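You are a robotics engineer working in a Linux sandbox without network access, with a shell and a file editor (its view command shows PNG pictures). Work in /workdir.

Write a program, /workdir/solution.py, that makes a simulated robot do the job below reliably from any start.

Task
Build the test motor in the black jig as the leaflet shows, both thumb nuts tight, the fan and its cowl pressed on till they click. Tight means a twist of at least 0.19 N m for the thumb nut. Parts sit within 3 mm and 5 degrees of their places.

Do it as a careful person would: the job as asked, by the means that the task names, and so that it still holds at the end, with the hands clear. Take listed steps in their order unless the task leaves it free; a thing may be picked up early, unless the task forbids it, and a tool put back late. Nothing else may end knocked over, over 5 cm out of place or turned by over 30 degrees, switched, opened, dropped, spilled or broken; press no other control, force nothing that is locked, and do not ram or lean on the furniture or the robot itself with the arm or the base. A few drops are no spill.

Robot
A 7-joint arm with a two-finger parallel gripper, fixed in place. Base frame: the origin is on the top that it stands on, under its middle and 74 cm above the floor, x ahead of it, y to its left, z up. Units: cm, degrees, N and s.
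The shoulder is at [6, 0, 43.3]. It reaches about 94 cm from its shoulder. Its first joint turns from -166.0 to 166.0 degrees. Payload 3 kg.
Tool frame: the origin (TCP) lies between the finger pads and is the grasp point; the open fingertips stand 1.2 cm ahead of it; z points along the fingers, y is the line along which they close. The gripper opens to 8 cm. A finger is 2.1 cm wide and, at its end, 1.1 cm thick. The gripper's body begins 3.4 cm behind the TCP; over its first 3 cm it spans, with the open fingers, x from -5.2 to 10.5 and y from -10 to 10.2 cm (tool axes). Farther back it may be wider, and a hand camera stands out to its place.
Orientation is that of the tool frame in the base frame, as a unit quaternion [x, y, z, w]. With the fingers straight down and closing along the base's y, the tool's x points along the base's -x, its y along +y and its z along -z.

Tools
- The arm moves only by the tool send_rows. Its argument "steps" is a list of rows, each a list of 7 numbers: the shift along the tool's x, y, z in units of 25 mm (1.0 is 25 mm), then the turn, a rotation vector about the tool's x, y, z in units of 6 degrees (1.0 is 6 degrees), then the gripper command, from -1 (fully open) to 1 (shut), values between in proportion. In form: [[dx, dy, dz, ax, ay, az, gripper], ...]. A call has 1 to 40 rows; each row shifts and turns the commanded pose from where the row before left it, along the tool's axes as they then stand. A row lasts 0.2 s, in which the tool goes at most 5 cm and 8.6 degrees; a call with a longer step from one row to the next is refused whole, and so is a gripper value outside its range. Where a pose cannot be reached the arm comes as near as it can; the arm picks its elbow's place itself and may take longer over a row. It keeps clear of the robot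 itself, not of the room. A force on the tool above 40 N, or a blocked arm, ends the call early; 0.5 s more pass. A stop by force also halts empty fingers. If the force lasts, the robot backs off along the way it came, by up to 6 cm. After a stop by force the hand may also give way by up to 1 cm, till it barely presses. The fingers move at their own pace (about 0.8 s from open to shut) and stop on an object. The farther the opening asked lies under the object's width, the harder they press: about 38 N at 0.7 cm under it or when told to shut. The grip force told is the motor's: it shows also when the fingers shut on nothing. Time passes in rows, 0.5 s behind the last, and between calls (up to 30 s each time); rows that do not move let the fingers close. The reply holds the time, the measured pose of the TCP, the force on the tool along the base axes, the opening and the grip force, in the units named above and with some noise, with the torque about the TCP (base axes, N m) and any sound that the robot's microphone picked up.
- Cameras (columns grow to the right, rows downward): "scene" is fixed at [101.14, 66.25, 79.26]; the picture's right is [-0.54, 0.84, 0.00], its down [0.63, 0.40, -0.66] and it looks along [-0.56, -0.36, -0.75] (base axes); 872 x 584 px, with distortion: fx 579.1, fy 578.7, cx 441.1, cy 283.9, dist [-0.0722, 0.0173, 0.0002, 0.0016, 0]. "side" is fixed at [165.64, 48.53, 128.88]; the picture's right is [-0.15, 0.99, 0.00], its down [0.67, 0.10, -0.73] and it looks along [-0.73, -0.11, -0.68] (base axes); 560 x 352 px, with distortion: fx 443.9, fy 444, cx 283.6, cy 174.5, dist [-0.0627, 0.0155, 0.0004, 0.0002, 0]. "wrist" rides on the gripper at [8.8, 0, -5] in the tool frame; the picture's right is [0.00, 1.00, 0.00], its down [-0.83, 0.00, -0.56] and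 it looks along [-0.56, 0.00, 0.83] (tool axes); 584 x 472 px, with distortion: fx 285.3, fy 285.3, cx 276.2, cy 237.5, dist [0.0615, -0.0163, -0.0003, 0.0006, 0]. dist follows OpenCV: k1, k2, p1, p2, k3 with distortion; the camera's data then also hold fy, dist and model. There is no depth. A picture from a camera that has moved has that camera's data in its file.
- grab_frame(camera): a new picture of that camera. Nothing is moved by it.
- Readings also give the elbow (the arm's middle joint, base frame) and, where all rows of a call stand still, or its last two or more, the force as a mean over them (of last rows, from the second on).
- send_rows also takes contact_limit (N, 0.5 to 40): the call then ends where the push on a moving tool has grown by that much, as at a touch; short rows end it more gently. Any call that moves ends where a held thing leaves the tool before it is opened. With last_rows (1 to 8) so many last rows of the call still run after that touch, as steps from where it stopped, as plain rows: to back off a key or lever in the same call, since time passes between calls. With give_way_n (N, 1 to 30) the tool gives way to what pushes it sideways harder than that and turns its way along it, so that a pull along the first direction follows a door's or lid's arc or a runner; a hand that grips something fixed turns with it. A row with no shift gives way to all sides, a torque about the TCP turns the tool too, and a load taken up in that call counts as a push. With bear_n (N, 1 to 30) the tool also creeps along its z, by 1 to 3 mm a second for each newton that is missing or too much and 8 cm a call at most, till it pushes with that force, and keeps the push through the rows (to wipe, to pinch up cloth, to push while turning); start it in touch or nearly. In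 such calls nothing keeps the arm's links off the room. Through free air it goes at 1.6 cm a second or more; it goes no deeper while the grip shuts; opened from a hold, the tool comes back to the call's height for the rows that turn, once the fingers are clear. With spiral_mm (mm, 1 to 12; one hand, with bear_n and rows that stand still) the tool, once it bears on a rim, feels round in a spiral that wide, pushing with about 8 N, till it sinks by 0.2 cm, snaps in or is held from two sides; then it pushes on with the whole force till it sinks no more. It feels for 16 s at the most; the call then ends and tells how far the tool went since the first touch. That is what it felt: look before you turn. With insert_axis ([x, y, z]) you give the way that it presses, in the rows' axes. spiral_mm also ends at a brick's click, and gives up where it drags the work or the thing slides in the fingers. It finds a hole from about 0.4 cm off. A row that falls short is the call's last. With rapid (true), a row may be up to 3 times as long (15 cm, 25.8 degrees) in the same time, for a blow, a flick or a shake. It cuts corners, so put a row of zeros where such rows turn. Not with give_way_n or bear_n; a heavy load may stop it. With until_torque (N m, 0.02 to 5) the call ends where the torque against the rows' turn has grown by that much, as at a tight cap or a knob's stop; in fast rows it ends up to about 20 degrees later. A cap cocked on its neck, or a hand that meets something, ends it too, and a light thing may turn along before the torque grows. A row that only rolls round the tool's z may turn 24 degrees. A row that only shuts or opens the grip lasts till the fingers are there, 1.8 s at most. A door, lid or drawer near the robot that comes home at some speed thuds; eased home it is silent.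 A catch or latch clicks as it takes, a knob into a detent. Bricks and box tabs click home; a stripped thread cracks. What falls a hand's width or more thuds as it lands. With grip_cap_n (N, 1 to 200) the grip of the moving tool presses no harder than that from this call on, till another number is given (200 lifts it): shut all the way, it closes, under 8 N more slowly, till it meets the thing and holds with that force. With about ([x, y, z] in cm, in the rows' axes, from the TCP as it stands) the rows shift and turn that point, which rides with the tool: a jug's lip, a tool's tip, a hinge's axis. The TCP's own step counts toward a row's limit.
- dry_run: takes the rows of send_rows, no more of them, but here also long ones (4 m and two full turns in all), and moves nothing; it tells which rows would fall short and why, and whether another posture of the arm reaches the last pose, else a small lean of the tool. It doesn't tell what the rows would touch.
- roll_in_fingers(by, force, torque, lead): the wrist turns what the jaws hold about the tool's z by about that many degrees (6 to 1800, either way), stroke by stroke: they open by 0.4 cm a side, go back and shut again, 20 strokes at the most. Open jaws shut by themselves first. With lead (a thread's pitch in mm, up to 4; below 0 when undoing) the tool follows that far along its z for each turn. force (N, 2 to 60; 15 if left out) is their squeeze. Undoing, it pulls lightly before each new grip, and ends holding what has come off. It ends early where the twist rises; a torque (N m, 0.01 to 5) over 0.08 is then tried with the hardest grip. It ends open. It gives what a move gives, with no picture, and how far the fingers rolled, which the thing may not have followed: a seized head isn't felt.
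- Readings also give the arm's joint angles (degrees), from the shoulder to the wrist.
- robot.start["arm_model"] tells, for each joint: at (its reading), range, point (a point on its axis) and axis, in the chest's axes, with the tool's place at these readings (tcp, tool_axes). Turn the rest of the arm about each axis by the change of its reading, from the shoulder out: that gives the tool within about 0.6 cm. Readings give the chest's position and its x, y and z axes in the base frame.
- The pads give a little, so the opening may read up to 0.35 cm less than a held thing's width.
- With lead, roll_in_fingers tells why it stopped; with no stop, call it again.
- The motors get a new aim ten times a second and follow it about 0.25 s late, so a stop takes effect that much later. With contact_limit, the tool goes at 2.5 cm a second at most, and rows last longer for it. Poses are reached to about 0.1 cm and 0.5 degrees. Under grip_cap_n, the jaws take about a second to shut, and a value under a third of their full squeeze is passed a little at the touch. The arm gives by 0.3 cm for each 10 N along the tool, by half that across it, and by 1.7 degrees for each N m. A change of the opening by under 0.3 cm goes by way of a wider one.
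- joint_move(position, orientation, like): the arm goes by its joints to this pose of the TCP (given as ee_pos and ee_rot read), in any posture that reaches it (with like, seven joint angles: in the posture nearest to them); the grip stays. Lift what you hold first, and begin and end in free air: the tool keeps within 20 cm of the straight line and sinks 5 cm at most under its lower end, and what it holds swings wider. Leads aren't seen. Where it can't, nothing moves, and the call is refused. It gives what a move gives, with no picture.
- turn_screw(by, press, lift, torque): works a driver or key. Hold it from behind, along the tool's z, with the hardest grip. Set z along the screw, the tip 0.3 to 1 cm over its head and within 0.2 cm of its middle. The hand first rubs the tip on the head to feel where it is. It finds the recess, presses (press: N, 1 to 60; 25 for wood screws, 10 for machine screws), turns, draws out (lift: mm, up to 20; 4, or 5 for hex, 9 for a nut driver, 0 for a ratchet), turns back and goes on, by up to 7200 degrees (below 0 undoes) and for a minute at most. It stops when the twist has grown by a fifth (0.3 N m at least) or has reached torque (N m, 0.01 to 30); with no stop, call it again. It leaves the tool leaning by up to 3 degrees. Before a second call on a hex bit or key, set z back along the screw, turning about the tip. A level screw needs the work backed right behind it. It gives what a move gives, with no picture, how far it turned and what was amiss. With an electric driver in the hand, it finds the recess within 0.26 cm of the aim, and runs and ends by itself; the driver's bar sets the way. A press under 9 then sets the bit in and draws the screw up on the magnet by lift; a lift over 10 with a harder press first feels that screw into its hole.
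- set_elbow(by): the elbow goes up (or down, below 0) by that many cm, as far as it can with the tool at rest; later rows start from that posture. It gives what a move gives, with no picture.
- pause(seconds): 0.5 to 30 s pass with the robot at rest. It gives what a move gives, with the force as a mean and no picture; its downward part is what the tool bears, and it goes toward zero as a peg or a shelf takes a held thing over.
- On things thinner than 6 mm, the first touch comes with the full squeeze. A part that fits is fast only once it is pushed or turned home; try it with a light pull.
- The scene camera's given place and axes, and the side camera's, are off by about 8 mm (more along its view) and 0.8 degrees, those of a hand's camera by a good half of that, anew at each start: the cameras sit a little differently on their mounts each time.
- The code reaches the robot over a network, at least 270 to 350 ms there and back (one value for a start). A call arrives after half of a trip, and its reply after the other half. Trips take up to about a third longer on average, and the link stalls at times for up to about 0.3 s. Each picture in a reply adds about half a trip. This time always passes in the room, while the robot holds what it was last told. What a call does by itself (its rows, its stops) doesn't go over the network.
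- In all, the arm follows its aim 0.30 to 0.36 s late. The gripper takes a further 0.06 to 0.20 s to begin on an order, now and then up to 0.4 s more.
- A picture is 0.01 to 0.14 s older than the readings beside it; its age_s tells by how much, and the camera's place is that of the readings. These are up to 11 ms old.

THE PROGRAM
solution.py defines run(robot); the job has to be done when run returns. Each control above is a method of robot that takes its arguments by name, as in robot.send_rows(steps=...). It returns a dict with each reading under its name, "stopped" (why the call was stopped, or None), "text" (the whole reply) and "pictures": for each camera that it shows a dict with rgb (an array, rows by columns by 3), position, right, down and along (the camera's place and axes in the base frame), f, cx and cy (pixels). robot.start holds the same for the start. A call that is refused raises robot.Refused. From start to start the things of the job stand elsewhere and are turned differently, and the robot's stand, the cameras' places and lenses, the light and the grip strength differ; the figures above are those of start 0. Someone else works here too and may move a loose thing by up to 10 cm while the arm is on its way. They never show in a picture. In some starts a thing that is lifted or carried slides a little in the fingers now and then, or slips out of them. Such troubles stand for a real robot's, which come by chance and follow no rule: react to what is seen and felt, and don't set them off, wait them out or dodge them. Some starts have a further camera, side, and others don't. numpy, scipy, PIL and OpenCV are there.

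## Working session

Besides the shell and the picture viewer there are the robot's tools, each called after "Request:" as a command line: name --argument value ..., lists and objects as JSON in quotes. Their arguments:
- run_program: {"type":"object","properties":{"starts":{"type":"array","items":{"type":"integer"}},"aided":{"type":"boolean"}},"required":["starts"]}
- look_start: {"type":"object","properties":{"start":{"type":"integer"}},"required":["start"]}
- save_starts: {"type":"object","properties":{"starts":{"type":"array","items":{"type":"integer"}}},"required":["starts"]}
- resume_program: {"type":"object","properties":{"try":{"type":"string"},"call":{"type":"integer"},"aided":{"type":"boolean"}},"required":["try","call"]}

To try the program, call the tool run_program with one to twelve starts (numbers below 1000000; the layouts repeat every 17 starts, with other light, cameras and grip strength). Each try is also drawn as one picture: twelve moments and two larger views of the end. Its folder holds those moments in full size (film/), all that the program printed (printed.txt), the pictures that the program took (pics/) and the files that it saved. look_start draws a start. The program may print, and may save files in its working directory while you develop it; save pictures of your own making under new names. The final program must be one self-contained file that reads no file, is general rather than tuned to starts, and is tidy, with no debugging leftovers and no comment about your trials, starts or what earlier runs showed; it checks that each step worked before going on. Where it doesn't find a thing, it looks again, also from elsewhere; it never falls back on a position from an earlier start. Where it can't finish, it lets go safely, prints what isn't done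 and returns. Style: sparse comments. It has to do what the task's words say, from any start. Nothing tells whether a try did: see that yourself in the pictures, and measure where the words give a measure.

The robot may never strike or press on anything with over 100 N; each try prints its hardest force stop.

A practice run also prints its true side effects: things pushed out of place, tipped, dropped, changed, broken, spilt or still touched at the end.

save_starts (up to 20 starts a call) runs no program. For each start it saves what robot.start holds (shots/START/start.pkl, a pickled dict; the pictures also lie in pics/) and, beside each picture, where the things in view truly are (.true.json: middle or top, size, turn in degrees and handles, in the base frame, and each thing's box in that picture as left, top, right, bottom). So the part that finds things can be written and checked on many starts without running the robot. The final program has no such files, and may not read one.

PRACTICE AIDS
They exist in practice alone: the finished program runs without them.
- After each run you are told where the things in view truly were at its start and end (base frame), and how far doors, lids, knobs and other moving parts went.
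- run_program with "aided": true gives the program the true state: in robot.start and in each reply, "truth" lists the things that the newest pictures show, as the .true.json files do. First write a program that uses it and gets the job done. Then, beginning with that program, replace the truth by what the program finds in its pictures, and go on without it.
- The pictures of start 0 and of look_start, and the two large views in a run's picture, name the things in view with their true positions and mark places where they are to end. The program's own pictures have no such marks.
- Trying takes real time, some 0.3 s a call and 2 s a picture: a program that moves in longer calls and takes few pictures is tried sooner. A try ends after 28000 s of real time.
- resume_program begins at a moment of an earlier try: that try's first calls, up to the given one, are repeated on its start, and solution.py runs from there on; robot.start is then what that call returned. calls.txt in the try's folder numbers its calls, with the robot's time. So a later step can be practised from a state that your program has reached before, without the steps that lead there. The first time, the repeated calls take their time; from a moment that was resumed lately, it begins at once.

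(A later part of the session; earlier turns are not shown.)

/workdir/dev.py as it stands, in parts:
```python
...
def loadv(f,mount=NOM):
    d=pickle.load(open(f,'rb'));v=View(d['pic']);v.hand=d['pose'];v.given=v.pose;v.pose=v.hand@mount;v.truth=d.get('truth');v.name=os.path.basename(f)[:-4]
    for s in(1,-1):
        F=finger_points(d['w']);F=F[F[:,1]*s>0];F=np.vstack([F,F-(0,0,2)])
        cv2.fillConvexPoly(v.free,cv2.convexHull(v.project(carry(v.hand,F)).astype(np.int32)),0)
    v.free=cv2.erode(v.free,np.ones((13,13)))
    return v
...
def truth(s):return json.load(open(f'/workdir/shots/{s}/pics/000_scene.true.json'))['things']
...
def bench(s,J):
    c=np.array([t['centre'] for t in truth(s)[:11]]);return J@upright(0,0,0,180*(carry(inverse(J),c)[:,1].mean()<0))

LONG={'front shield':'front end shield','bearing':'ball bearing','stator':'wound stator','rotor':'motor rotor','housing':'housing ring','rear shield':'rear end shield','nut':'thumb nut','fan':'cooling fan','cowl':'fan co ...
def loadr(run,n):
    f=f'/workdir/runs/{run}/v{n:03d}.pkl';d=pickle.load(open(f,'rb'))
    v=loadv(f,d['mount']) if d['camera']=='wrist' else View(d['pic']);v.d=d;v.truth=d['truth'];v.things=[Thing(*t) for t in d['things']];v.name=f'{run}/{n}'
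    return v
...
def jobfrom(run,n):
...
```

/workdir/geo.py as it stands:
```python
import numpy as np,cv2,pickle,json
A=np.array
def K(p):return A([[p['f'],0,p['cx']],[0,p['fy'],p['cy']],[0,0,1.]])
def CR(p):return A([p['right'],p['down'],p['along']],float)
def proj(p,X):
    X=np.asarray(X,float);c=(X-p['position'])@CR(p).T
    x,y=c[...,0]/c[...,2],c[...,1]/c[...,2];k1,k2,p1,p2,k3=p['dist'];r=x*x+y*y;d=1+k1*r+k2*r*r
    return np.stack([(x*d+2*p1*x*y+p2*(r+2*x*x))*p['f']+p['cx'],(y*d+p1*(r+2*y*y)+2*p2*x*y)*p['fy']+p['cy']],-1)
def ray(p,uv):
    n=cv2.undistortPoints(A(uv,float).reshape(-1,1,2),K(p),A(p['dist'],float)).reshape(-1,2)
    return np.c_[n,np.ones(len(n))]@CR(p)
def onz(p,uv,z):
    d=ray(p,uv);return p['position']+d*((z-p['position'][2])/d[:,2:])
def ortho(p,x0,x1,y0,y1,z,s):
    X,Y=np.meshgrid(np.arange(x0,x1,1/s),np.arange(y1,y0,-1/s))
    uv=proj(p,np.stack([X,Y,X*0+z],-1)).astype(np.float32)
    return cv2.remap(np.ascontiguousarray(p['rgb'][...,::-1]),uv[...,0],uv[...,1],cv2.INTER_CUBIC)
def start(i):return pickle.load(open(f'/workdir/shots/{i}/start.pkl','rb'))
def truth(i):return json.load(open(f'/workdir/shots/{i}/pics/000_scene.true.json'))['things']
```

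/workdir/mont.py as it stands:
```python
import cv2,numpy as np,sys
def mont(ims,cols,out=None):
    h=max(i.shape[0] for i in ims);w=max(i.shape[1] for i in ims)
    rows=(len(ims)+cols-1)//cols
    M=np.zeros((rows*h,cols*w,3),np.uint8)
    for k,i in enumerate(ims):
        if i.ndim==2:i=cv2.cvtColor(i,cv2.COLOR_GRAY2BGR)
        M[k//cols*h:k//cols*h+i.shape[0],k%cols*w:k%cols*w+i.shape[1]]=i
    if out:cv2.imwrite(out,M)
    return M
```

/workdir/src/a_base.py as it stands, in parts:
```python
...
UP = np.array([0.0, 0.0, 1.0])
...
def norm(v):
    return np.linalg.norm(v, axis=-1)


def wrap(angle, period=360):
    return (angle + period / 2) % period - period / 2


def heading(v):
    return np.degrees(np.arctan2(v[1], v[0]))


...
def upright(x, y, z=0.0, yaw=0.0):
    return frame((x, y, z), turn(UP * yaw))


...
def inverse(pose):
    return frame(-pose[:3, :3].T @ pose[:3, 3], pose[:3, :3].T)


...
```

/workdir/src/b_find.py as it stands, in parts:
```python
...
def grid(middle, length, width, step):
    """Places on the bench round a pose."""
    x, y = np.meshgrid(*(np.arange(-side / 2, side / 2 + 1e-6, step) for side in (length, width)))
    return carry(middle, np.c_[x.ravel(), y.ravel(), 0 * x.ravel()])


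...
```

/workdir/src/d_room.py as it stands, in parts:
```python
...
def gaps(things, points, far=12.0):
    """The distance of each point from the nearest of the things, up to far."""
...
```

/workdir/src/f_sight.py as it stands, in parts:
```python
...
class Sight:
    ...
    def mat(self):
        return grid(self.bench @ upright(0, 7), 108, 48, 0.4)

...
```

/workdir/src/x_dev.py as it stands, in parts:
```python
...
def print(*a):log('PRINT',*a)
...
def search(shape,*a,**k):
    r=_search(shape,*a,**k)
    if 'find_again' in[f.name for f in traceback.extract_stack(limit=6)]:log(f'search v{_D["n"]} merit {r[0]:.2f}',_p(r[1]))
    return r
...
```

View /workdir/v/a.png

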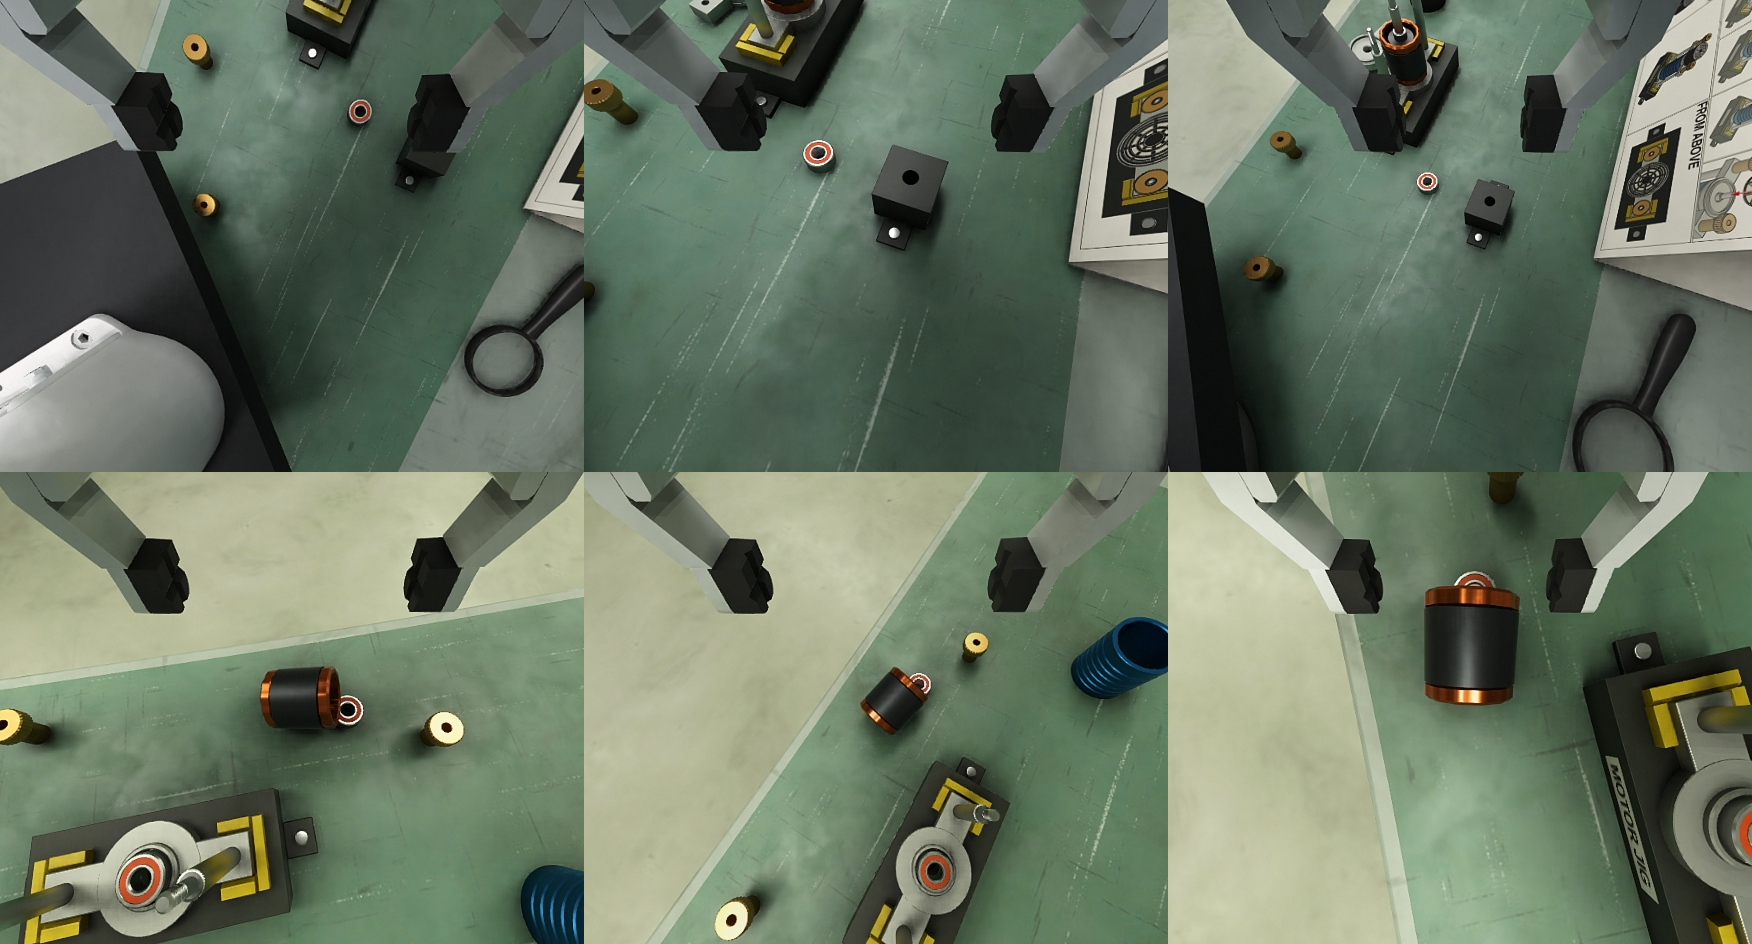

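```bash
cd /workdir; cat > t35.py <<'E'
from dev import *
import glob
for d in sorted(glob.glob('runs/02[126]_*')):
    run=d[5:];v=loadr(run,22);B=[t for t in v.things if t.kind=='jig'][0].pose;b=[t for t in v.things if t.kind=='block'][0].pose
    print(run,None if b is None else (inverse(B)@b)[:2,3].round(1), None if b is None else round(wrap(heading((inverse(B)@b)[:3,0]),90)))
E
python3 t35.py; awk '/DROPPED rotor/{f=1} /RESULT rotor/{f=0} f' runs/025_start1/log.txt | grep -v recognise | cut -c1-200 | head -40
```

```text
021_start1 [13.  15.5] -1
021_start15 [13.  15.7] 0
021_start2 [12.9 15.5] 0
021_start4 [13.  15.5] 0
021_start6 [13.  15.5] 0
021_start9 [13.1 15.7] 0
022_start19 [13.1 15.5] 1
022_start20 [13.1 15.5] 0
022_start24 [13.1 15.5] 0
022_start27 [13.  15.6] 0
022_start30 [13.1 15.5] 0
022_start33 [13.  15.5] 0
026_start34 [13.  15.5] 0
026_start38 [13.1 15.5] 0
026_start39 [13.  15.6] 0
026_start42 [13.  15.6] 1
026_start45 None None
026_start46 [13.1 15.5] 0
026_start48 [13.1 15.5] 0
026_start50 [13.  15.6] 0
DROPPED rotor (0, 55, 0) 5 at [48.98  4.99  0.  ]
[find_again] #58 rotor
 search v23 merit 0.07 [55.08 -6.35  0.  ] yaw 0.0 tilt 0.0
 search v23 merit 0.47 [43.92  4.96  1.54] yaw 0.1 tilt 90.0
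 search v25 merit 0.01 [48.73 11.35  0.  ] yaw 0.0 tilt 0.0
 search v25 merit 0.43 [43.94  4.98  1.54] yaw 0.1 tilt 90.0
find_again [43.94  4.98  1.54] yaw 0.1 tilt 90.0 true-est [0.05 0.01 0.06] foot [-0.1, 3.2] tilt 90 yaw -90.0
[bring_out] #67 rotor  0 205s real
 [pick] #67 rotor [43.94  4.98  1.54] yaw 0.1 tilt 90.0 leans 8
 pick True w 0.92 lean 15
 [set_down] #77  0 225s real
  in_hand v28 sup 0.59 change(tool) [-0.03  0.11  0.17] [-0.3 -1.  -0. ] w 0.92 est yaw 19 tilt 89 true-est [-0.05 -0.15  0.24] foot [4.0, 7.4] tilt 90 yaw -90.0
  in_hand v29 sup 0.62 change(tool) [-0.02 -0.01  0.05] [-0.  -0.4  0. ] w 0.92 est yaw 90 tilt 6 true-est [ 0.09  0.02 -0.04] foot [1.9, 13.4] tilt 7 yaw 3.0
  #90 193s send_rows 3 [70.19 18.85  9.48] F [-0.1  0.7 -0.7] w 0.92 stopped in row 15: 
  [find_again] #92 rotor
   search v31 merit 0.07 [64.51 27.11  0.  ] yaw 0.0 tilt 0.0
   search v31 merit 0.30 [70.55 20.59  1.54] yaw 87.0 tilt 90.0
   search v33 merit 0.02 [69.05 27.14  0.  ] yaw 0.0 tilt 0.0
   search v33 merit 0.34 [70.39 20.55  1.54] yaw 86.3 tilt 90.0
  find_again [70.39 20.55  1.54] yaw 86.3 tilt 90.0 true-est [0.05 0.15 0.06] foot [-0.2, 3.3] tilt 90 yaw -4.0
[bring_out] #101 rotor  0 287s real
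 [pick] #101 rotor [70.39 20.55  1.54] yaw 86.3 tilt 90.0 leans 8
 pick True w 0.95 lean 15
 [set_down] #111  0 305s real
  in_hand v36 sup 0.50 change(tool) [-0.01  0.09  0.09] [-0.2 -0.5 -0. ] w 0.95 est yaw 110 tilt 90 true-est [0.1  0.08 0.1 ] foot [3.8, 7.4] tilt 90 yaw -4.0
  in_hand v37 sup 0.60 change(tool) [-0.02  0.    0.04] [ 0.1 -0.4  0. ] w 0.95 est yaw 90 tilt 6 true-est [ 0.11 -0.03  0.06] foot [1.8, 13.5] tilt 7 yaw 8.0
  #123 258s send_rows 3 [70.12 18.94  9.47] F [0.1 0.8 0.5] w 0.95 stopped in row 15: 
  [find_again] #125 rotor
   search v39 merit 0.07 [64.5  27.07  0.  ] yaw 0.0 tilt 0.0
   search v39 merit 0.27 [69.97 20.47  1.54] yaw 86.9 tilt 90.0
   search v41 merit 0.02 [68.57 26.35  0.  ] yaw 0.0 tilt 0.0
   search v41 merit 0.28 [70.19 20.54  1.54] yaw 89.9 tilt 90.0
  find_again [70.19 20.54  1.54] yaw 89.9 tilt 90.0 true-est [-0.    0.05  0.06] foot [-0.2, 3.3] tilt 90 yaw -1.0
[bring_out] #134 rotor  0 367s real
 [pick] #134 rotor [70.19 20.54  1.54] yaw 89.9 tilt 90.0 leans 8
 pick True w 0.93 lean 15
 [set_down] #144  0 384s real
  in_hand v44 sup 0.47 change(tool) [-0.02  0.08  0.08] [-0.  -0.6  0. ] w 0.93 est yaw 94 tilt 89 true-est [ 0.14  0.18 -0.01] foot [3.7, 7.3] tilt 90 yaw -1.0
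  in_hand v45 sup 0.57 change(tool) [-0.02  0.01  0.  ] [ 0.  -0.1  0. ] w 0.93 est yaw 90 tilt 6 true-est [ 0.11 -0.    0.05] foot [1.9, 13.5] tilt 7 yaw 11.0
  #156 326s send_rows 3 [70.07 19.04  9.34] F [ 0.   0.8 -0.7] w 0.93 stopped in row 16: 
```

```bash
cd /workdir; cat > t35.py <<'E'
from dev import *
import collections
J=pickle.load(open('worlds.pkl','rb'));print(type(J),str(J)[:300])
for s in range(17):
    names=collections.Counter()
    for f in glob.glob(f'shots/{s}/pics/*.true.json'):
        for t in json.load(open(f))['things']:
            if t['name'] not in LONG.values():names[t['name']]=np.round(t['centre']).tolist()
    print(s,dict(names))
E
python3 t35.py; cat edit.py t22.py; du -sh runs; df -h . | tail -1
```

```text
<class 'dict'> {0: (array([[ 0.707, -0.707,  0.   , 39.594],
       [ 0.707,  0.707,  0.   , 31.126],
       [ 0.   ,  0.   ,  1.   ,  0.   ],
       [ 0.   ,  0.   ,  0.   ,  1.   ]]), array([[ 0.685, -0.631, -0.364,  7.246],
       [ 0.729,  0.593,  0.342, 37.16 ],
       [-0.   , -0.5  ,  0.866,  0.6  ],
      
0 {}
1 {'leaflet': [67.0, -16.0, 13.0]}
2 {}
3 {'leaflet': [30.0, 34.0, 13.0]}
4 {'magnifying glass': [38.0, -18.0, 1.0], 'leaflet': [66.0, 5.0, 13.0]}
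5 {}
6 {'leaflet': [29.0, 37.0, 13.0], 'magnifying glass': [71.0, 35.0, 1.0]}
7 {}
8 {'leaflet': [67.0, -31.0, 13.0], 'magnifying glass': [24.0, -30.0, 1.0]}
9 {}
10 {'leaflet': [41.0, -1.0, 13.0]}
11 {'leaflet': [19.0, -50.0, 13.0], 'magnifying glass': [-4.0, -24.0, 1.0]}
12 {}
13 {'magnifying glass': [45.0, -11.0, 1.0], 'leaflet': [74.0, 22.0, 13.0]}
14 {}
15 {}
16 {}
def sub(p,*pairs):
    p='/workdir/src/'+p+'.py';s=open(p).read()
    for a,b in zip(pairs[::2],pairs[1::2]):
        assert s.count(a)==1,(p,a,s.count(a));s=s.replace(a,b)
    open(p,'w').write(s)
def between(p,a,b,new):
    p='/workdir/src/'+p+'.py';s=open(p).read();i=s.index(a);j=s.index(b,i) if b else len(s)
    open(p,'w').write(s[:i]+new+s[j:])
from dev import *
import geo,sys
cal=pickle.load(open('cal.pkl','rb'))
cal[15]=(upright(39.6,31.11,0,45),NOM)
class R:pass
def world(s):
    J=cal[s][0];B=bench(s,J)
    v=View(geo.start(s)['pictures']['scene'])
    Js=search(SHAPES['jig'],grid(J,10,10,.5),[v],count=1)[1];Bs=Js if Js[:3,0]@B[:3,0]>0 else Js@upright(0,0,0,180)
    L=search(SHAPES['leaflet'],grid(Bs@upright(0,27),60,22,.7),[v],count=2,yaws=heading(B[:3,0])+np.arange(-20,21,4))[1]
    return B,B@inverse(Bs)@L
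if not os.path.exists('worlds.pkl'):pickle.dump({s:world(s) for s in range(17)},open('worlds.pkl','wb'))
W=pickle.load(open('worlds.pkl','rb'))
def setup(s):
    B,L=W[s]
    parts=[Thing(n,upright(*t['centre'][:2],0,t['yaw']),True) for t,n in zip(truth(s),NAMES)]
    things=[Thing('stand',np.eye(4)),Thing('jig',B),Thing('jig fittings',B),Thing('block',B@upright(13,15.5)),Thing('leaflet room',L),Thing('wall',B)]+parts
    r=R();r.start={**geo.start(s),**pickle.load(open('armstart.pkl','rb'))};arm=Arm(r,things);arm.bench=B
    return arm,parts,B
SEATS=[(0,3),(0,3.75),(0,4),(0,1.6),(0,9.25),(0,4),(0,9.9),(4.6,11.2),(-4.6,11.2),(0,11.6),(0,11.2)]
if __name__=='__main__':
  for s in range(17):
    t0=time.time();arm,parts,B=setup(s);out=[]
    lf=[carry(inverse(W[s][1]@inverse(LEAFLET_LEAN)),vec(t['centre']))[0].round(1) for t in truth(s) if t['name']=='leaflet']
    for i,p in enumerate(parts):
        r=plan_grasp(arm,p,GRIPS[p.kind][:1],[-52*(i==1)]);txt='%.1f '%r.gap if r else '- '
        if not r or r.gap<.5:
            r=plan_grasp(arm,p,GRIPS[p.kind],ANY_LEAN);txt+='S%d:%.1f '%(180-tilt_of(r.pose),r.gap) if r else 'NONE '
        p.pose=B@upright(SEATS[i][0],0,SEATS[i][1])
        r=best_reach(arm,p,[p.pose@g for g in hand_poses(GRIPS[p.kind][0],-52*(i==1))],GRIPS[p.kind][0][2]+.6,skip=parts[:1]*(i==1))
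        out.append(p.kind[:3]+' '+(txt or 'NONE ')+(('>%.1f'%r.gap if i in(1,5) else '') if r else '>NONE'))
    print(s,' | '.join(out),'%.0fs'%(time.time()-t0))
5.1G	runs
/dev/vda        252G  6.6G   75G   9% /
```

View /workdir/runs/026_start39/film.png

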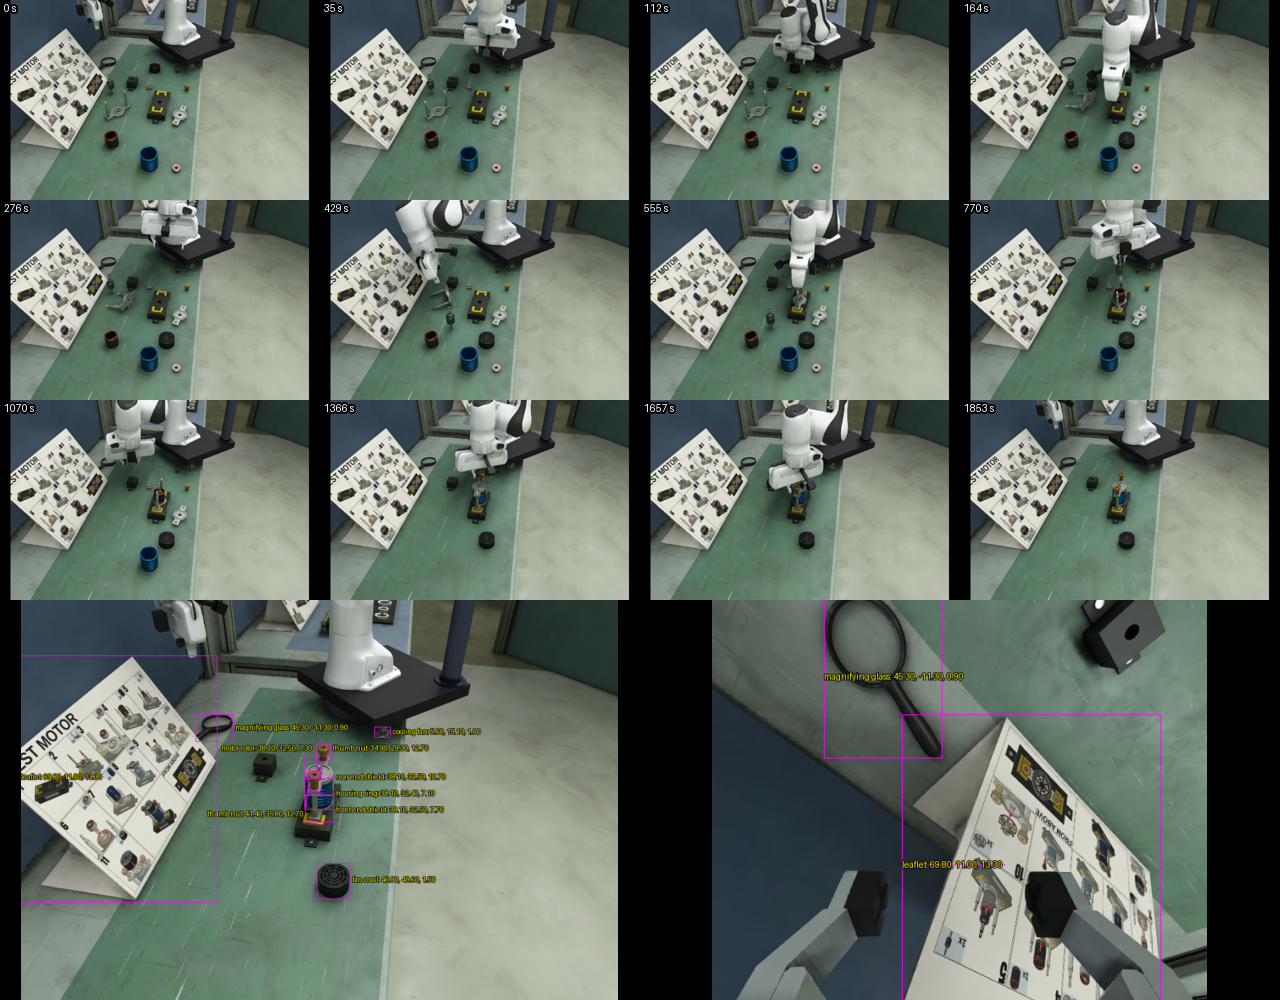

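```bash
cd /workdir; cat > bench.py <<'E'
from dev import *
import sys
RUNS=sorted(d[5:] for d in glob.glob('runs/02[0126]_*'))
def survey(run):
    n=1;ds=[]
    while True:
        d=pickle.load(open(f'runs/{run}/v{n:03d}.pkl','rb'))
        T={t[0]:t[1] for t in d['things']}
        if T['unseen'] is None and T['jig'] is not None:break
        if d['camera']=='wrist':ds.append(n)
        n+=1
    job,v=jobfrom(run,n);s=int(run.split('start')[1])%17
    views=[loadv(f'/workdir/runs/{run}/v{k:03d}.pkl',d['mount']) for k in ds]
    block=[t for t in job.arm.things if t.kind=='block'][0]
    true=[upright(*t['centre'][:2],0,t['yaw']) for t in truth(s)[:11]]
    return job,views,true,block
E
cat > t36.py <<'E'
from bench import *
for run in RUNS[int(sys.argv[1])::2]:
    t0=time.time();job,views,true,block=survey(run);S=job.sight
    block.pose=S.bench@upright(13.05,15.55)
    for p,P in zip(job.parts,true):p.pose=P
    out=[]
    for p in job.parts+[block]:
        screens=S.screens(p);P=p.pose
        m=search(p.shape,grid(P,3,3,.4),views,screens)[0]
        free=S.mat();free=free[(gaps(screens,free+UP*.7,3.)>.6)&(norm(free-P[:3,3])>6)]
        f,Q=search(p.shape,free,views,screens)
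        out.append(f'{p.kind[:3]} {m:.2f}'+(f'/{f:.2f}@{(inverse(S.bench)@Q)[:2,3].round().astype(int)}' if f>.05 else ''))
    print(run[4:],len(views),' '.join(out),flush=True)
E
export OMP_NUM_THREADS=1; time (python3 t36.py 0 > v/b0.txt & python3 t36.py 1 > v/b1.txt; wait); cat v/b0.txt v/b1.txt
```

```text
start0 16 fro 0.39 bea 0.51 sta 0.46 rot 0.31 bea 0.51/0.08@[-37  -2] hou 0.47 rea 0.56 nut 0.52/0.08@[-12  31] nut 0.49/0.08@[-12  31] fan 0.56 cow 0.66 blo 0.46
start12 16 fro 0.35 bea 0.59 sta 0.44 rot 0.57/0.07@[-6 27] bea 0.60/0.10@[-35  12] hou 0.68 rea 0.49 nut 0.56/0.07@[-3 31] nut 0.50/0.07@[-3 31] fan 0.51/0.10@[16 15] cow 0.62/0.13@[-7 31] blo 0.30
start5 16 fro 0.43 bea 0.48 sta 0.46 rot 0.45/0.06@[24 10] bea 0.48 hou 0.76 rea 0.43 nut 0.32/0.06@[ 1 31] nut 0.50/0.06@[ 1 31] fan 0.00/0.10@[16 15] cow 0.36 blo 0.35
start1 16 fro 0.46 bea 0.46 sta 0.40 rot 0.26/0.08@[-6 22] bea 0.54/0.06@[-27   5] hou 0.62 rea 0.43 nut 0.49/0.08@[-3 23] nut 0.53/0.08@[-3 23] fan 0.41 cow 0.43 blo 0.39
start2 56 fro 0.44 bea 0.34 sta 0.32 rot 0.17/0.05@[-4 27] bea 0.56 hou 0.59 rea 0.40 nut 0.39/0.08@[-1 27] nut 0.56/0.08@[-1 27] fan 0.39/0.07@[ 52 -15] cow 0.37 blo 0.48
start6 16 fro 0.34 bea 0.45 sta 0.44 rot 0.50/0.06@[38  9] bea 0.62 hou 0.48 rea 0.54 nut 0.47/0.06@[-1 29] nut 0.46/0.06@[-1 29] fan 0.64 cow 0.61 blo 0.59
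start19 16 fro 0.50 bea 0.58 sta 0.35 rot 0.37/0.06@[-4 26] bea 0.56 hou 0.76 rea 0.55 nut 0.42/0.07@[-9 30] nut 0.56/0.07@[-9 30] fan 0.60/0.09@[16 15] cow 0.47/0.07@[-5 29] blo 0.53/0.05@[ 2 25]
start24 16 fro 0.26 bea 0.49 sta 0.45 rot 0.37/0.07@[19 19] bea 0.53/0.11@[-36   0] hou 0.42 rea 0.53 nut 0.34 nut 0.43/0.08@[33 -7] fan 0.44/0.12@[16 15] cow 0.44 blo 0.42
start30 16 fro 0.44 bea 0.61 sta 0.36 rot 0.57/0.10@[-8 27] bea 0.53 hou 0.65 rea 0.53 nut 0.61/0.08@[-2 26] nut 0.57/0.08@[-2 26] fan 0.54 cow 0.54/0.06@[-6 26] blo 0.40
start34 16 fro 0.36 bea 0.56 sta 0.44 rot 0.27/0.07@[-8 28] bea 0.64/0.08@[-37  -2] hou 0.52 rea 0.63 nut 0.50/0.08@[-11  31] nut 0.34/0.08@[-11  31] fan 0.45/0.09@[15 15] cow 0.54/0.10@[-7 31] blo 0.42
start39 16 fro 0.61 bea 0.71 sta 0.52 rot 0.48/0.07@[23 10] bea 0.52 hou 0.71 rea 0.48 nut 0.40/0.05@[ 1 31] nut 0.48/0.08@[27 -3] fan 0.23/0.09@[16 15] cow 0.47 blo 0.35/0.06@[-21  30]
start45 29 fro 0.44 bea 0.61 sta 0.54 rot 0.45/0.05@[ 4 28] bea 0.57 hou 0.77 rea 0.50 nut 0.47 nut 0.38 fan 0.47 cow 0.37/0.05@[23 31] blo 0.34
start48 16 fro 0.38 bea 0.47 sta 0.42 rot 0.43 bea 0.51 hou 0.57 rea 0.49 nut 0.49 nut 0.41/0.05@[13  6] fan 0.55 cow 0.44/0.05@[35  9] blo 0.44
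start11 16 fro 0.46 bea 0.65 sta 0.46 rot 0.23/0.05@[23 -8] bea 0.55/0.06@[-22  13] hou 0.61 rea 0.44 nut 0.43 nut 0.30 fan 0.45/0.08@[15 15] cow 0.31 blo 0.33
start14 16 fro 0.38 bea 0.57 sta 0.49 rot 0.39 bea 0.46 hou 0.46 rea 0.45 nut 0.47 nut 0.42/0.05@[13  6] fan 0.52/0.10@[16 15] cow 0.31 blo 0.32
start8 16 fro 0.41 bea 0.49 sta 0.37 rot 0.31/0.06@[-6 29] bea 0.60 hou 0.58 rea 0.50 nut 0.17/0.10@[-9 31] nut 0.58/0.15@[36 -5] fan 0.58/0.11@[16 15] cow 0.39/0.08@[-5 30] blo 0.52
start15 16 fro 0.49 bea 0.64/0.05@[-15   5] sta 0.52 rot 0.32/0.06@[-3 29] bea 0.50 hou 0.59 rea 0.60 nut 0.43 nut 0.70 fan 0.75 cow 0.66 blo 0.34/0.05@[23 32]
start4 16 fro 0.48 bea 0.71 sta 0.40 rot 0.46/0.08@[42 23] bea 0.37 hou 0.70 rea 0.35 nut 0.38 nut 0.48 fan 0.42/0.10@[16 15] cow 0.29 blo 0.41
start9 16 fro 0.41 bea 0.13 sta 0.40 rot 0.35/0.05@[-6 28] bea 0.50/0.12@[-38  -5] hou 0.53 rea 0.45 nut 0.57/0.08@[-4 30] nut 0.47/0.08@[-4 30] fan 0.62/0.08@[16 15] cow 0.47/0.07@[-7 30] blo 0.30
start20 29 fro 0.40 bea 0.28 sta 0.37 rot 0.14/0.08@[-8 23] bea 0.37 hou 0.46 rea 0.51 nut 0.58/0.06@[-3 24] nut 0.48/0.06@[-3 24] fan 0.51/0.09@[15 15] cow 0.37 blo 0.43
start27 16 fro 0.34 bea 0.62 sta 0.47 rot 0.43/0.07@[-9 25] bea 0.55 hou 0.69 rea 0.34 nut 0.66/0.08@[-4 27] nut 0.62/0.08@[-4 27] fan 0.61 cow 0.52 blo 0.58
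start33 16 fro 0.55 bea 0.64 sta 0.52 rot 0.42/0.06@[-3 29] bea 0.60/0.09@[-23   3] hou 0.53 rea 0.58 nut 0.48 nut 0.54 fan 0.58/0.13@[15 15] cow 0.29/0.05@[30  9] blo 0.36
start38 16 fro 0.51 bea 0.77 sta 0.46 rot 0.52/0.06@[42 23] bea 0.56 hou 0.63 rea 0.45 nut 0.53 nut 0.54 fan 0.56/0.14@[16 15] cow 0.47 blo 0.46
start42 16 fro 0.50 bea 0.53 sta 0.52 rot 0.36/0.05@[-6 30] bea 0.63 hou 0.73 rea 0.50 nut 0.34/0.07@[-9 31] nut 0.61/0.07@[-9 31] fan 0.59/0.09@[16 15] cow 0.42/0.09@[-6 30] blo 0.42
start46 16 fro 0.32 bea 0.60 sta 0.49 rot 0.55/0.08@[-7 27] bea 0.67/0.09@[-36  13] hou 0.68 rea 0.58 nut 0.53/0.10@[-3 31] nut 0.60/0.10@[-3 31] fan 0.48/0.08@[ 1 30] cow 0.45/0.13@[-6 31] blo 0.44/0.11@[-7 31]
start50 16 fro 0.50 bea 0.63 sta 0.49 rot 0.40/0.05@[-1 29] bea 0.64 hou 0.59 rea 0.60 nut 0.57 nut 0.53 fan 0.52/0.14@[16 15] cow 0.49/0.07@[30  9] blo 0.47
real	5m46.681s
user	8m45.374s
sys	1m48.332s
```

```bash
cd /workdir; for s in 3 6 10; do echo == $s; grep -E 'DROPPED|RESULT|search|^ *find_again' runs/025_start$s/log.txt | cut -c1-110 | awk '/search/{printf "%s %s; ", $2,$4; next}{print ""; print}' | grep -v '^$' | cut -c1-260 | head -44; done
```

```text
== 3
v32 0.03; v32 0.07; v42 0.03; v42 0.08; v45 0.02; v45 0.08; v47 0.01; v47 0.07; v57 0.04; v57 0.09; v60 0.05; v60 0.09; 
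RESULT ('rotor', (50, 0, 0), 6) SETUP FAILED the rotor was not found
v62 0.03; v62 0.08; v72 0.07; v72 0.05; v75 0.04; v75 0.05; v77 0.02; v77 0.07; v87 0.04; v87 0.04; v90 0.03; v90 0.04; 
RESULT ('front shield', (50, 0, 0), 6) SETUP FAILED the rotor was not found
v92 0.03; v92 0.06; v102 0.05; v102 0.06; v105 0.09; v105 0.06; v107 0.02; v107 0.06; v117 0.05; v117 0.05; v120 0.15; v120 0.05; 
find_again [ 59.74 -11.09   0.  ] yaw 0.0 tilt 0.0 true-est [-0.14 -0.01  0.09] foot [0.0, 11.3] tilt 0 yaw 75
DROPPED stator (50, 0, 0) 6 at [55.   14.99  0.  ]
v124 0.02; v124 0.09; v134 0.03; v134 0.03; v137 0.03; v137 0.05; 
RESULT stator FAILED the stator was not found
DROPPED housing (50, 0, 0) 6 at [43.   14.98  0.  ]
v141 0.11; v141 0.43; v143 0.10; v143 0.29; 
find_again [55.95 17.4   2.8 ] yaw 87.1 tilt 90.0 true-est [-0.1  0.   0. ] foot [-0.6, 6.2] tilt 90 yaw 177.0
RESULT housing FAILED the hand cannot get at the housing
RESULT ('bearing', (50, 0, 0), 6) SETUP FAILED a move was stopped: the force on the tool passed its limit at 4
v150 0.52; v150 0.26; v150 0.21; 
  find_again [71.29  5.27  0.  ] yaw 0.0 tilt 0.0 true-est [ 0.01 -0.07  0.  ] foot [0.0, 3.0] tilt 0 yaw 2.0
DROPPED rear shield (50, 0, 0) 6 at [45.   14.98  0.  ]
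v154 0.32; v154 0.45; v156 0.38; v156 0.25; 
find_again [44.39 17.53  0.  ] yaw 44.3 tilt 0.0 true-est [ 0.01 -0.03 -0.15] foot [0.0, 1.6] tilt 0 yaw 44.0
v159 0.09; v159 0.40; v161 0.07; v161 0.12; 
RESULT rear shield FAILED the housing did not stay where it was seen
v163 0.14; v163 0.08; 
find_again [51.61 19.74  0.  ] yaw 0.0 tilt 0.0 true-est [ 0.69  0.96 -0.3 ] foot [-0.5, 6.0] tilt 90 yaw 145.
DROPPED fan (50, 0, 0) 6 at [63. 11.  0.]
v167 0.65; v167 0.15; v167 0.28; 
find_again [62.4  11.53  0.  ] yaw 0.0 tilt 0.0 true-est [-0.   -0.03  0.  ] foot [0.0, 2.0] tilt 0 yaw -55.0
RESULT fan [62.47 11.5   0.  ] yaw 0.0 tilt 0.0 true-est [-0.07 -0.    0.  ] foot [0.0, 2.0] tilt 0 yaw -55.0
v172 0.61; v172 0.26; v172 0.20; 
  find_again [71.79  5.01  0.  ] yaw 0.0 tilt 0.0 true-est [ 0.11 -0.01  0.  ] foot [0.0, 3.0] tilt 0 yaw 4.0
v176 0.56; v176 0.28; v176 0.71; v178 0.60; v178 0.13; v178 0.55; 
  find_again [71.85  5.06  0.  ] yaw 0.0 tilt 0.0 true-est [ 0.04 -0.06  0.  ] foot [0.0, 3.0] tilt 0 yaw 4.0
DROPPED cowl (50, 0, 0) 6 at [75.01  5.01  0.  ]
v182 0.55; v182 0.31; v182 0.71; v184 0.59; v184 0.19; v184 0.61; 
find_again [75.62  4.85  3.  ] yaw 180.0 tilt 180.0 true-est [-0.02 -0.05  0.  ] foot [0.0, 3.0] tilt 0 yaw -2
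v188 0.58; v188 0.27; v188 0.73; v190 0.51; v190 0.17; v190 0.60; 
  find_again [75.62  4.81  3.  ] yaw 180.0 tilt 180.0 true-est [-0.02 -0.01  0.  ] foot [0.0, 3.0] tilt 0 yaw 
v194 0.54; v194 0.28; v194 0.71; v196 0.57; v196 0.18; v196 0.57; 
  find_again [75.62  4.75  0.  ] yaw 0.0 tilt 0.0 true-est [-0.02  0.05  0.  ] foot [0.0, 3.0] tilt 0 yaw -28.
RESULT cowl [75.59  4.76  0.  ] yaw 0.0 tilt 0.0 true-est [0.01 0.04 0.  ] foot [0.0, 3.0] tilt 0 yaw -28.0
DROPPED nut (50, 0, 0) 6 at [67.01  5.    0.  ]
v201 0.23; v201 0.61; v201 0.28; v203 0.14; v203 0.44; v203 0.25; 
find_again [73.67 -6.    0.78] yaw 114.9 tilt 78.0 true-est [-0.06 -0.01  0.01] foot [-0.7, 2.9] tilt 78 yaw 6
v207 0.17; v207 0.36; v207 0.30; v209 0.13; v209 0.46; v209 0.26; 
  find_again [73.64 -5.95  0.78] yaw 114.2 tilt 78.0 true-est [-0.05 -0.08  0.01] foot [-0.7, 2.9] tilt 78 yaw
== 6
DROPPED rotor (0, -30, 0) 12 at [67.98  7.97  0.  ]
v21 0.06; v21 0.16; v23 0.02; v23 0.39; 
find_again [69.56  7.97  1.54] yaw 179.9 tilt 90.0 true-est [-0.05  0.02  0.06] foot [-0.5, 3.6] tilt 90 yaw -
v29 0.12; v29 0.38; v31 0.07; v31 0.31; 
  find_again [70.76  0.4   1.54] yaw -97.9 tilt 90.0 true-est [ 0.02 -0.15  0.06] foot [-0.6, 3.7] tilt 90 yaw
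RESULT rotor [76.74 -5.06  0.  ] yaw -0.0 tilt 0.0 true-est [ 0.05 -0.04  0.09] foot [0.0, 11.3] tilt 0 yaw 12
DROPPED front shield (0, -30, 0) 12 at [43.99 11.99  0.  ]
v44 0.03; v44 0.06; v44 0.05; v54 0.01; v54 0.06; v54 0.03; v57 0.01; v57 0.06; v57 0.03; 
RESULT front shield FAILED the front shield was not found
DROPPED stator (0, -30, 0) 12 at [43.99 11.99  0.  ]
v65 0.36; v65 0.08; 
find_again [28.49 11.61  0.  ] yaw 0.0 tilt 0.0 true-est [ 0.1  -0.11  0.  ] foot [0.0, 5.0] tilt 180 yaw 81.0
RESULT stator [28.46 11.54  0.  ] yaw 0.0 tilt 0.0 true-est [ 0.14 -0.04  0.  ] foot [0.0, 5.0] tilt 180 yaw 8
DROPPED housing (0, -30, 0) 12 at [43.99 11.99  0.  ]
v70 0.11; v70 0.03; v80 0.12; v80 0.19; v82 0.17; v82 0.17; 
find_again [34.08 24.75  2.8 ] yaw -160.5 tilt 90.0 true-est [ 0.14 -0.02  0.  ] foot [-1.1, 6.6] tilt 90 yaw 
RESULT housing FAILED the hand cannot get at the housing
DROPPED bearing (0, -30, 0) 12 at [43.99 11.99  0.  ]
v86 0.62; v86 0.48; 
find_again [36.94 12.02  0.  ] yaw 0.0 tilt 0.0 true-est [ 0.06 -0.02 -0.02] foot [0.0, 1.2] tilt 0 yaw 95.0
v89 0.15; v89 0.05; 
find_again [30.85 24.    0.  ] yaw 0.0 tilt 0.0 true-est [ 0.45 -0.3  -0.3 ] foot [-1.1, 6.6] tilt 90 yaw 109.
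RESULT bearing [36.89 11.97  0.  ] yaw 0.0 tilt 0.0 true-est [ 0.11  0.03 -0.02] foot [0.0, 1.2] tilt 0 yaw 95
DROPPED rear shield (0, -30, 0) 12 at [45.99 13.99  0.  ]
v93 0.04; v93 0.06; v103 0.08; v103 0.05; v106 0.08; v106 0.05; 
RESULT rear shield FAILED the rear shield was not found
DROPPED fan (0, -30, 0) 12 at [69.98  7.97  0.  ]
v110 0.61; v110 0.24; v110 0.33; 
find_again [71.87  8.08  0.  ] yaw 0.0 tilt 0.0 true-est [0.03 0.12 0.  ] foot [0.0, 2.0] tilt 0 yaw -85.0
RESULT fan [71.87  8.22  0.  ] yaw 0.0 tilt 0.0 true-est [ 0.02 -0.02  0.  ] foot [0.0, 2.0] tilt 0 yaw -85.0
v118 0.19; v118 0.22; v118 0.51; v120 0.21; v120 0.19; v120 0.20; 
  find_again [53.78 19.44  0.  ] yaw 0.0 tilt 0.0 true-est [ 0.02 -0.04  0.  ] foot [0.0, 3.0] tilt 180 yaw 22
v124 0.15; v124 0.18; v124 0.49; v126 0.17; v126 0.14; v126 0.41; 
  find_again [61.35 23.77  3.  ] yaw 180.0 tilt 180.0 true-est [ 0.05 -0.07  0.  ] foot [0.0, 3.0] tilt 180 ya
v132 0.02; v132 0.50; v132 0.11; v134 0.02; v134 0.54; v134 0.12; 
   find_again [64.99 16.91  2.85] yaw -44.7 tilt 90.0 true-est [-0.05  0.05  0.05] foot [-0.1, 5.8] tilt 90 ya
v140 0.16; v140 0.19; v140 0.21; v142 0.09; v142 0.15; v142 0.17; 
   find_again [44.12  8.97  3.  ] yaw 180.0 tilt 180.0 true-est [3.49 4.63 0.9 ] foot [-0.4, 5.3] tilt 159 yaw
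v146 0.65; v146 0.36; 
   find_again [36.93 11.97  0.  ] yaw 0.0 tilt 0.0 true-est [ 0.06  0.03 -0.02] foot [0.0, 1.2] tilt 0 yaw 95.
v148 0.14; v148 0.19; v148 0.23; v150 0.08; v150 0.17; v150 0.14; 
   find_again [44.15  7.95  2.85] yaw 71.9 tilt 90.0 true-est [ 2.98  4.23 -0.45] foot [-0.4, 5.3] tilt 159 ya
v154 0.15; v154 0.19; v154 0.17; v156 0.09; v156 0.16; v156 0.16; 
   find_again [44.07  8.37  3.  ] yaw 180.0 tilt 180.0 true-est [3.53 5.23 0.9 ] foot [-0.4, 5.3] tilt 159 yaw
== 10
DROPPED rotor (0, 0, 0) 12 at [ 48.08 -38.21   0.  ]
v33 0.04; v33 0.42; v35 0.02; v35 0.47; 
find_again [ 47.01 -42.74   1.54] yaw -151.8 tilt 90.0 true-est [-0.06 -0.01  0.06] foot [-0.6, 3.7] tilt 90 y
RESULT rotor FAILED there is no clear place for the rear shield
v42 0.03; v42 0.05; v52 0.57; v52 0.38; 
find_again [ 36.93 -56.27   0.  ] yaw 148.7 tilt 0.0 true-est [ 0.07 -0.03 -0.15] foot [0.0, 1.6] tilt 0 yaw -
DROPPED front shield (0, 0, 0) 12 at [ 42.43 -32.55   0.  ]
v56 0.43; v56 0.04; v56 0.05; 
find_again [ 45.81 -29.25   0.  ] yaw 45.2 tilt 0.0 true-est [-0.01  0.05 -0.  ] foot [0.0, 9.4] tilt 0 yaw 45
RESULT front shield [ 45.82 -29.26   0.  ] yaw 45.6 tilt 0.0 true-est [-0.02  0.06  0.  ] foot [0.0, 9.4] tilt
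v61 0.70; v61 0.37; 
  find_again [ 22.28 -41.79   0.  ] yaw 0.0 tilt 0.0 true-est [ 0.02 -0.01 -0.02] foot [0.0, 1.2] tilt 0 yaw -
v63 0.35; v63 0.13; 
  find_again [ 13.   -33.96   0.  ] yaw 0.0 tilt 0.0 true-est [-0.01 -0.04  0.  ] foot [0.0, 5.0] tilt 0 yaw 6
DROPPED stator (0, 0, 0) 12 at [ 35.37 -25.46   0.  ]
v67 0.38; v67 0.13; 
find_again [ 35.43 -25.49   0.  ] yaw 0.0 tilt 0.0 true-est [-0.03 -0.01  0.  ] foot [0.0, 5.0] tilt 0 yaw 20.
RESULT stator [ 35.43 -25.47   0.  ] yaw 0.0 tilt 0.0 true-est [-0.03 -0.03  0.  ] foot [0.0, 5.0] tilt 0 yaw 
DROPPED housing (0, 0, 0) 12 at [ 52.32 -39.63   0.  ]
v72 0.75; v72 0.17; 
find_again [ 56.46 -50.76   0.  ] yaw 0.0 tilt 0.0 true-est [ 0.03 -0.04  0.  ] foot [0.0, 6.2] tilt 180 yaw 1
RESULT housing [ 56.49 -50.82   0.  ] yaw 0.0 tilt 0.0 true-est [0.01 0.02 0.  ] foot [0.0, 6.2] tilt 180 yaw 
DROPPED bearing (0, 0, 0) 12 at [ 52.32 -39.63   0.  ]
v77 0.12; v77 0.20; v79 0.12; v79 0.08; 
find_again [ 53.4  -39.28   0.  ] yaw 0.0 tilt 0.0 true-est [-1.1  -0.42  3.58] foot [3.6, 4.8] tilt 0 yaw 168
v82 0.14; v82 0.13; 
find_again [ 53.51 -39.23   0.  ] yaw 0.0 tilt 0.0 true-est [-1.22 -0.47  3.58] foot [3.6, 4.8] tilt 0 yaw 168
RESULT bearing [ 53.51 -39.23   0.  ] yaw 0.0 tilt 0.0 true-est [-1.22 -0.47  3.58] foot [3.6, 4.8] tilt 0 yaw
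v85 0.16; v85 0.16; v87 0.11; v87 0.06; v89 0.00; v89 0.10; v99 0.06; v99 0.26; v101 0.02; v101 0.12; 
RESULT ('rear shield', (0, 0, 0), 12) SETUP FAILED the bearing did not stay where it was seen
v103 0.01; v103 0.09; v113 0.04; v113 0.15; v115 0.01; v115 0.15; 
find_again [ 48.86 -35.61   1.27] yaw 133.6 tilt 90.0 true-est [ 3.87 -4.53  2.93] foot [3.6, 4.8] tilt 0 yaw 
DROPPED fan (0, 0, 0) 12 at [ 53.73 -41.05   0.  ]
v127 0.07; v127 0.14; v127 0.15; v129 0.07; v129 0.07; v129 0.08; 
RESULT fan FAILED the fan did not stay where it was seen
DROPPED cowl (0, 0, 0) 12 at [ 53.73 -41.05   0.  ]
v133 0.17; v133 0.35; v133 0.58; v135 0.23; v135 0.22; v135 0.19; 
find_again [ 61.86 -50.89   0.  ] yaw 0.0 tilt 0.0 true-est [ 0.04 -0.01  0.  ] foot [0.0, 3.0] tilt 180 yaw -
RESULT cowl [ 61.84 -50.92   0.  ] yaw 0.0 tilt 0.0 true-est [0.06 0.02 0.  ] foot [0.0, 3.0] tilt 180 yaw -60
DROPPED nut (0, 0, 0) 12 at [ 53.73 -41.05   0.  ]
v140 0.20; v140 0.58; v140 0.35; v142 0.16; v142 0.57; v142 0.25; 
find_again [ 61.39 -45.2    0.78] yaw -179.5 tilt 78.0 true-est [-0.04  0.01  0.01] foot [-0.9, 3.1] tilt 78 y
v149 0.75; v149 0.12; 
   find_again [ 61.7  -39.46   0.  ] yaw 0.0 tilt 0.0 true-est [-0.   -0.04  0.  ] foot [0.0, 6.2] tilt 180 ya
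```

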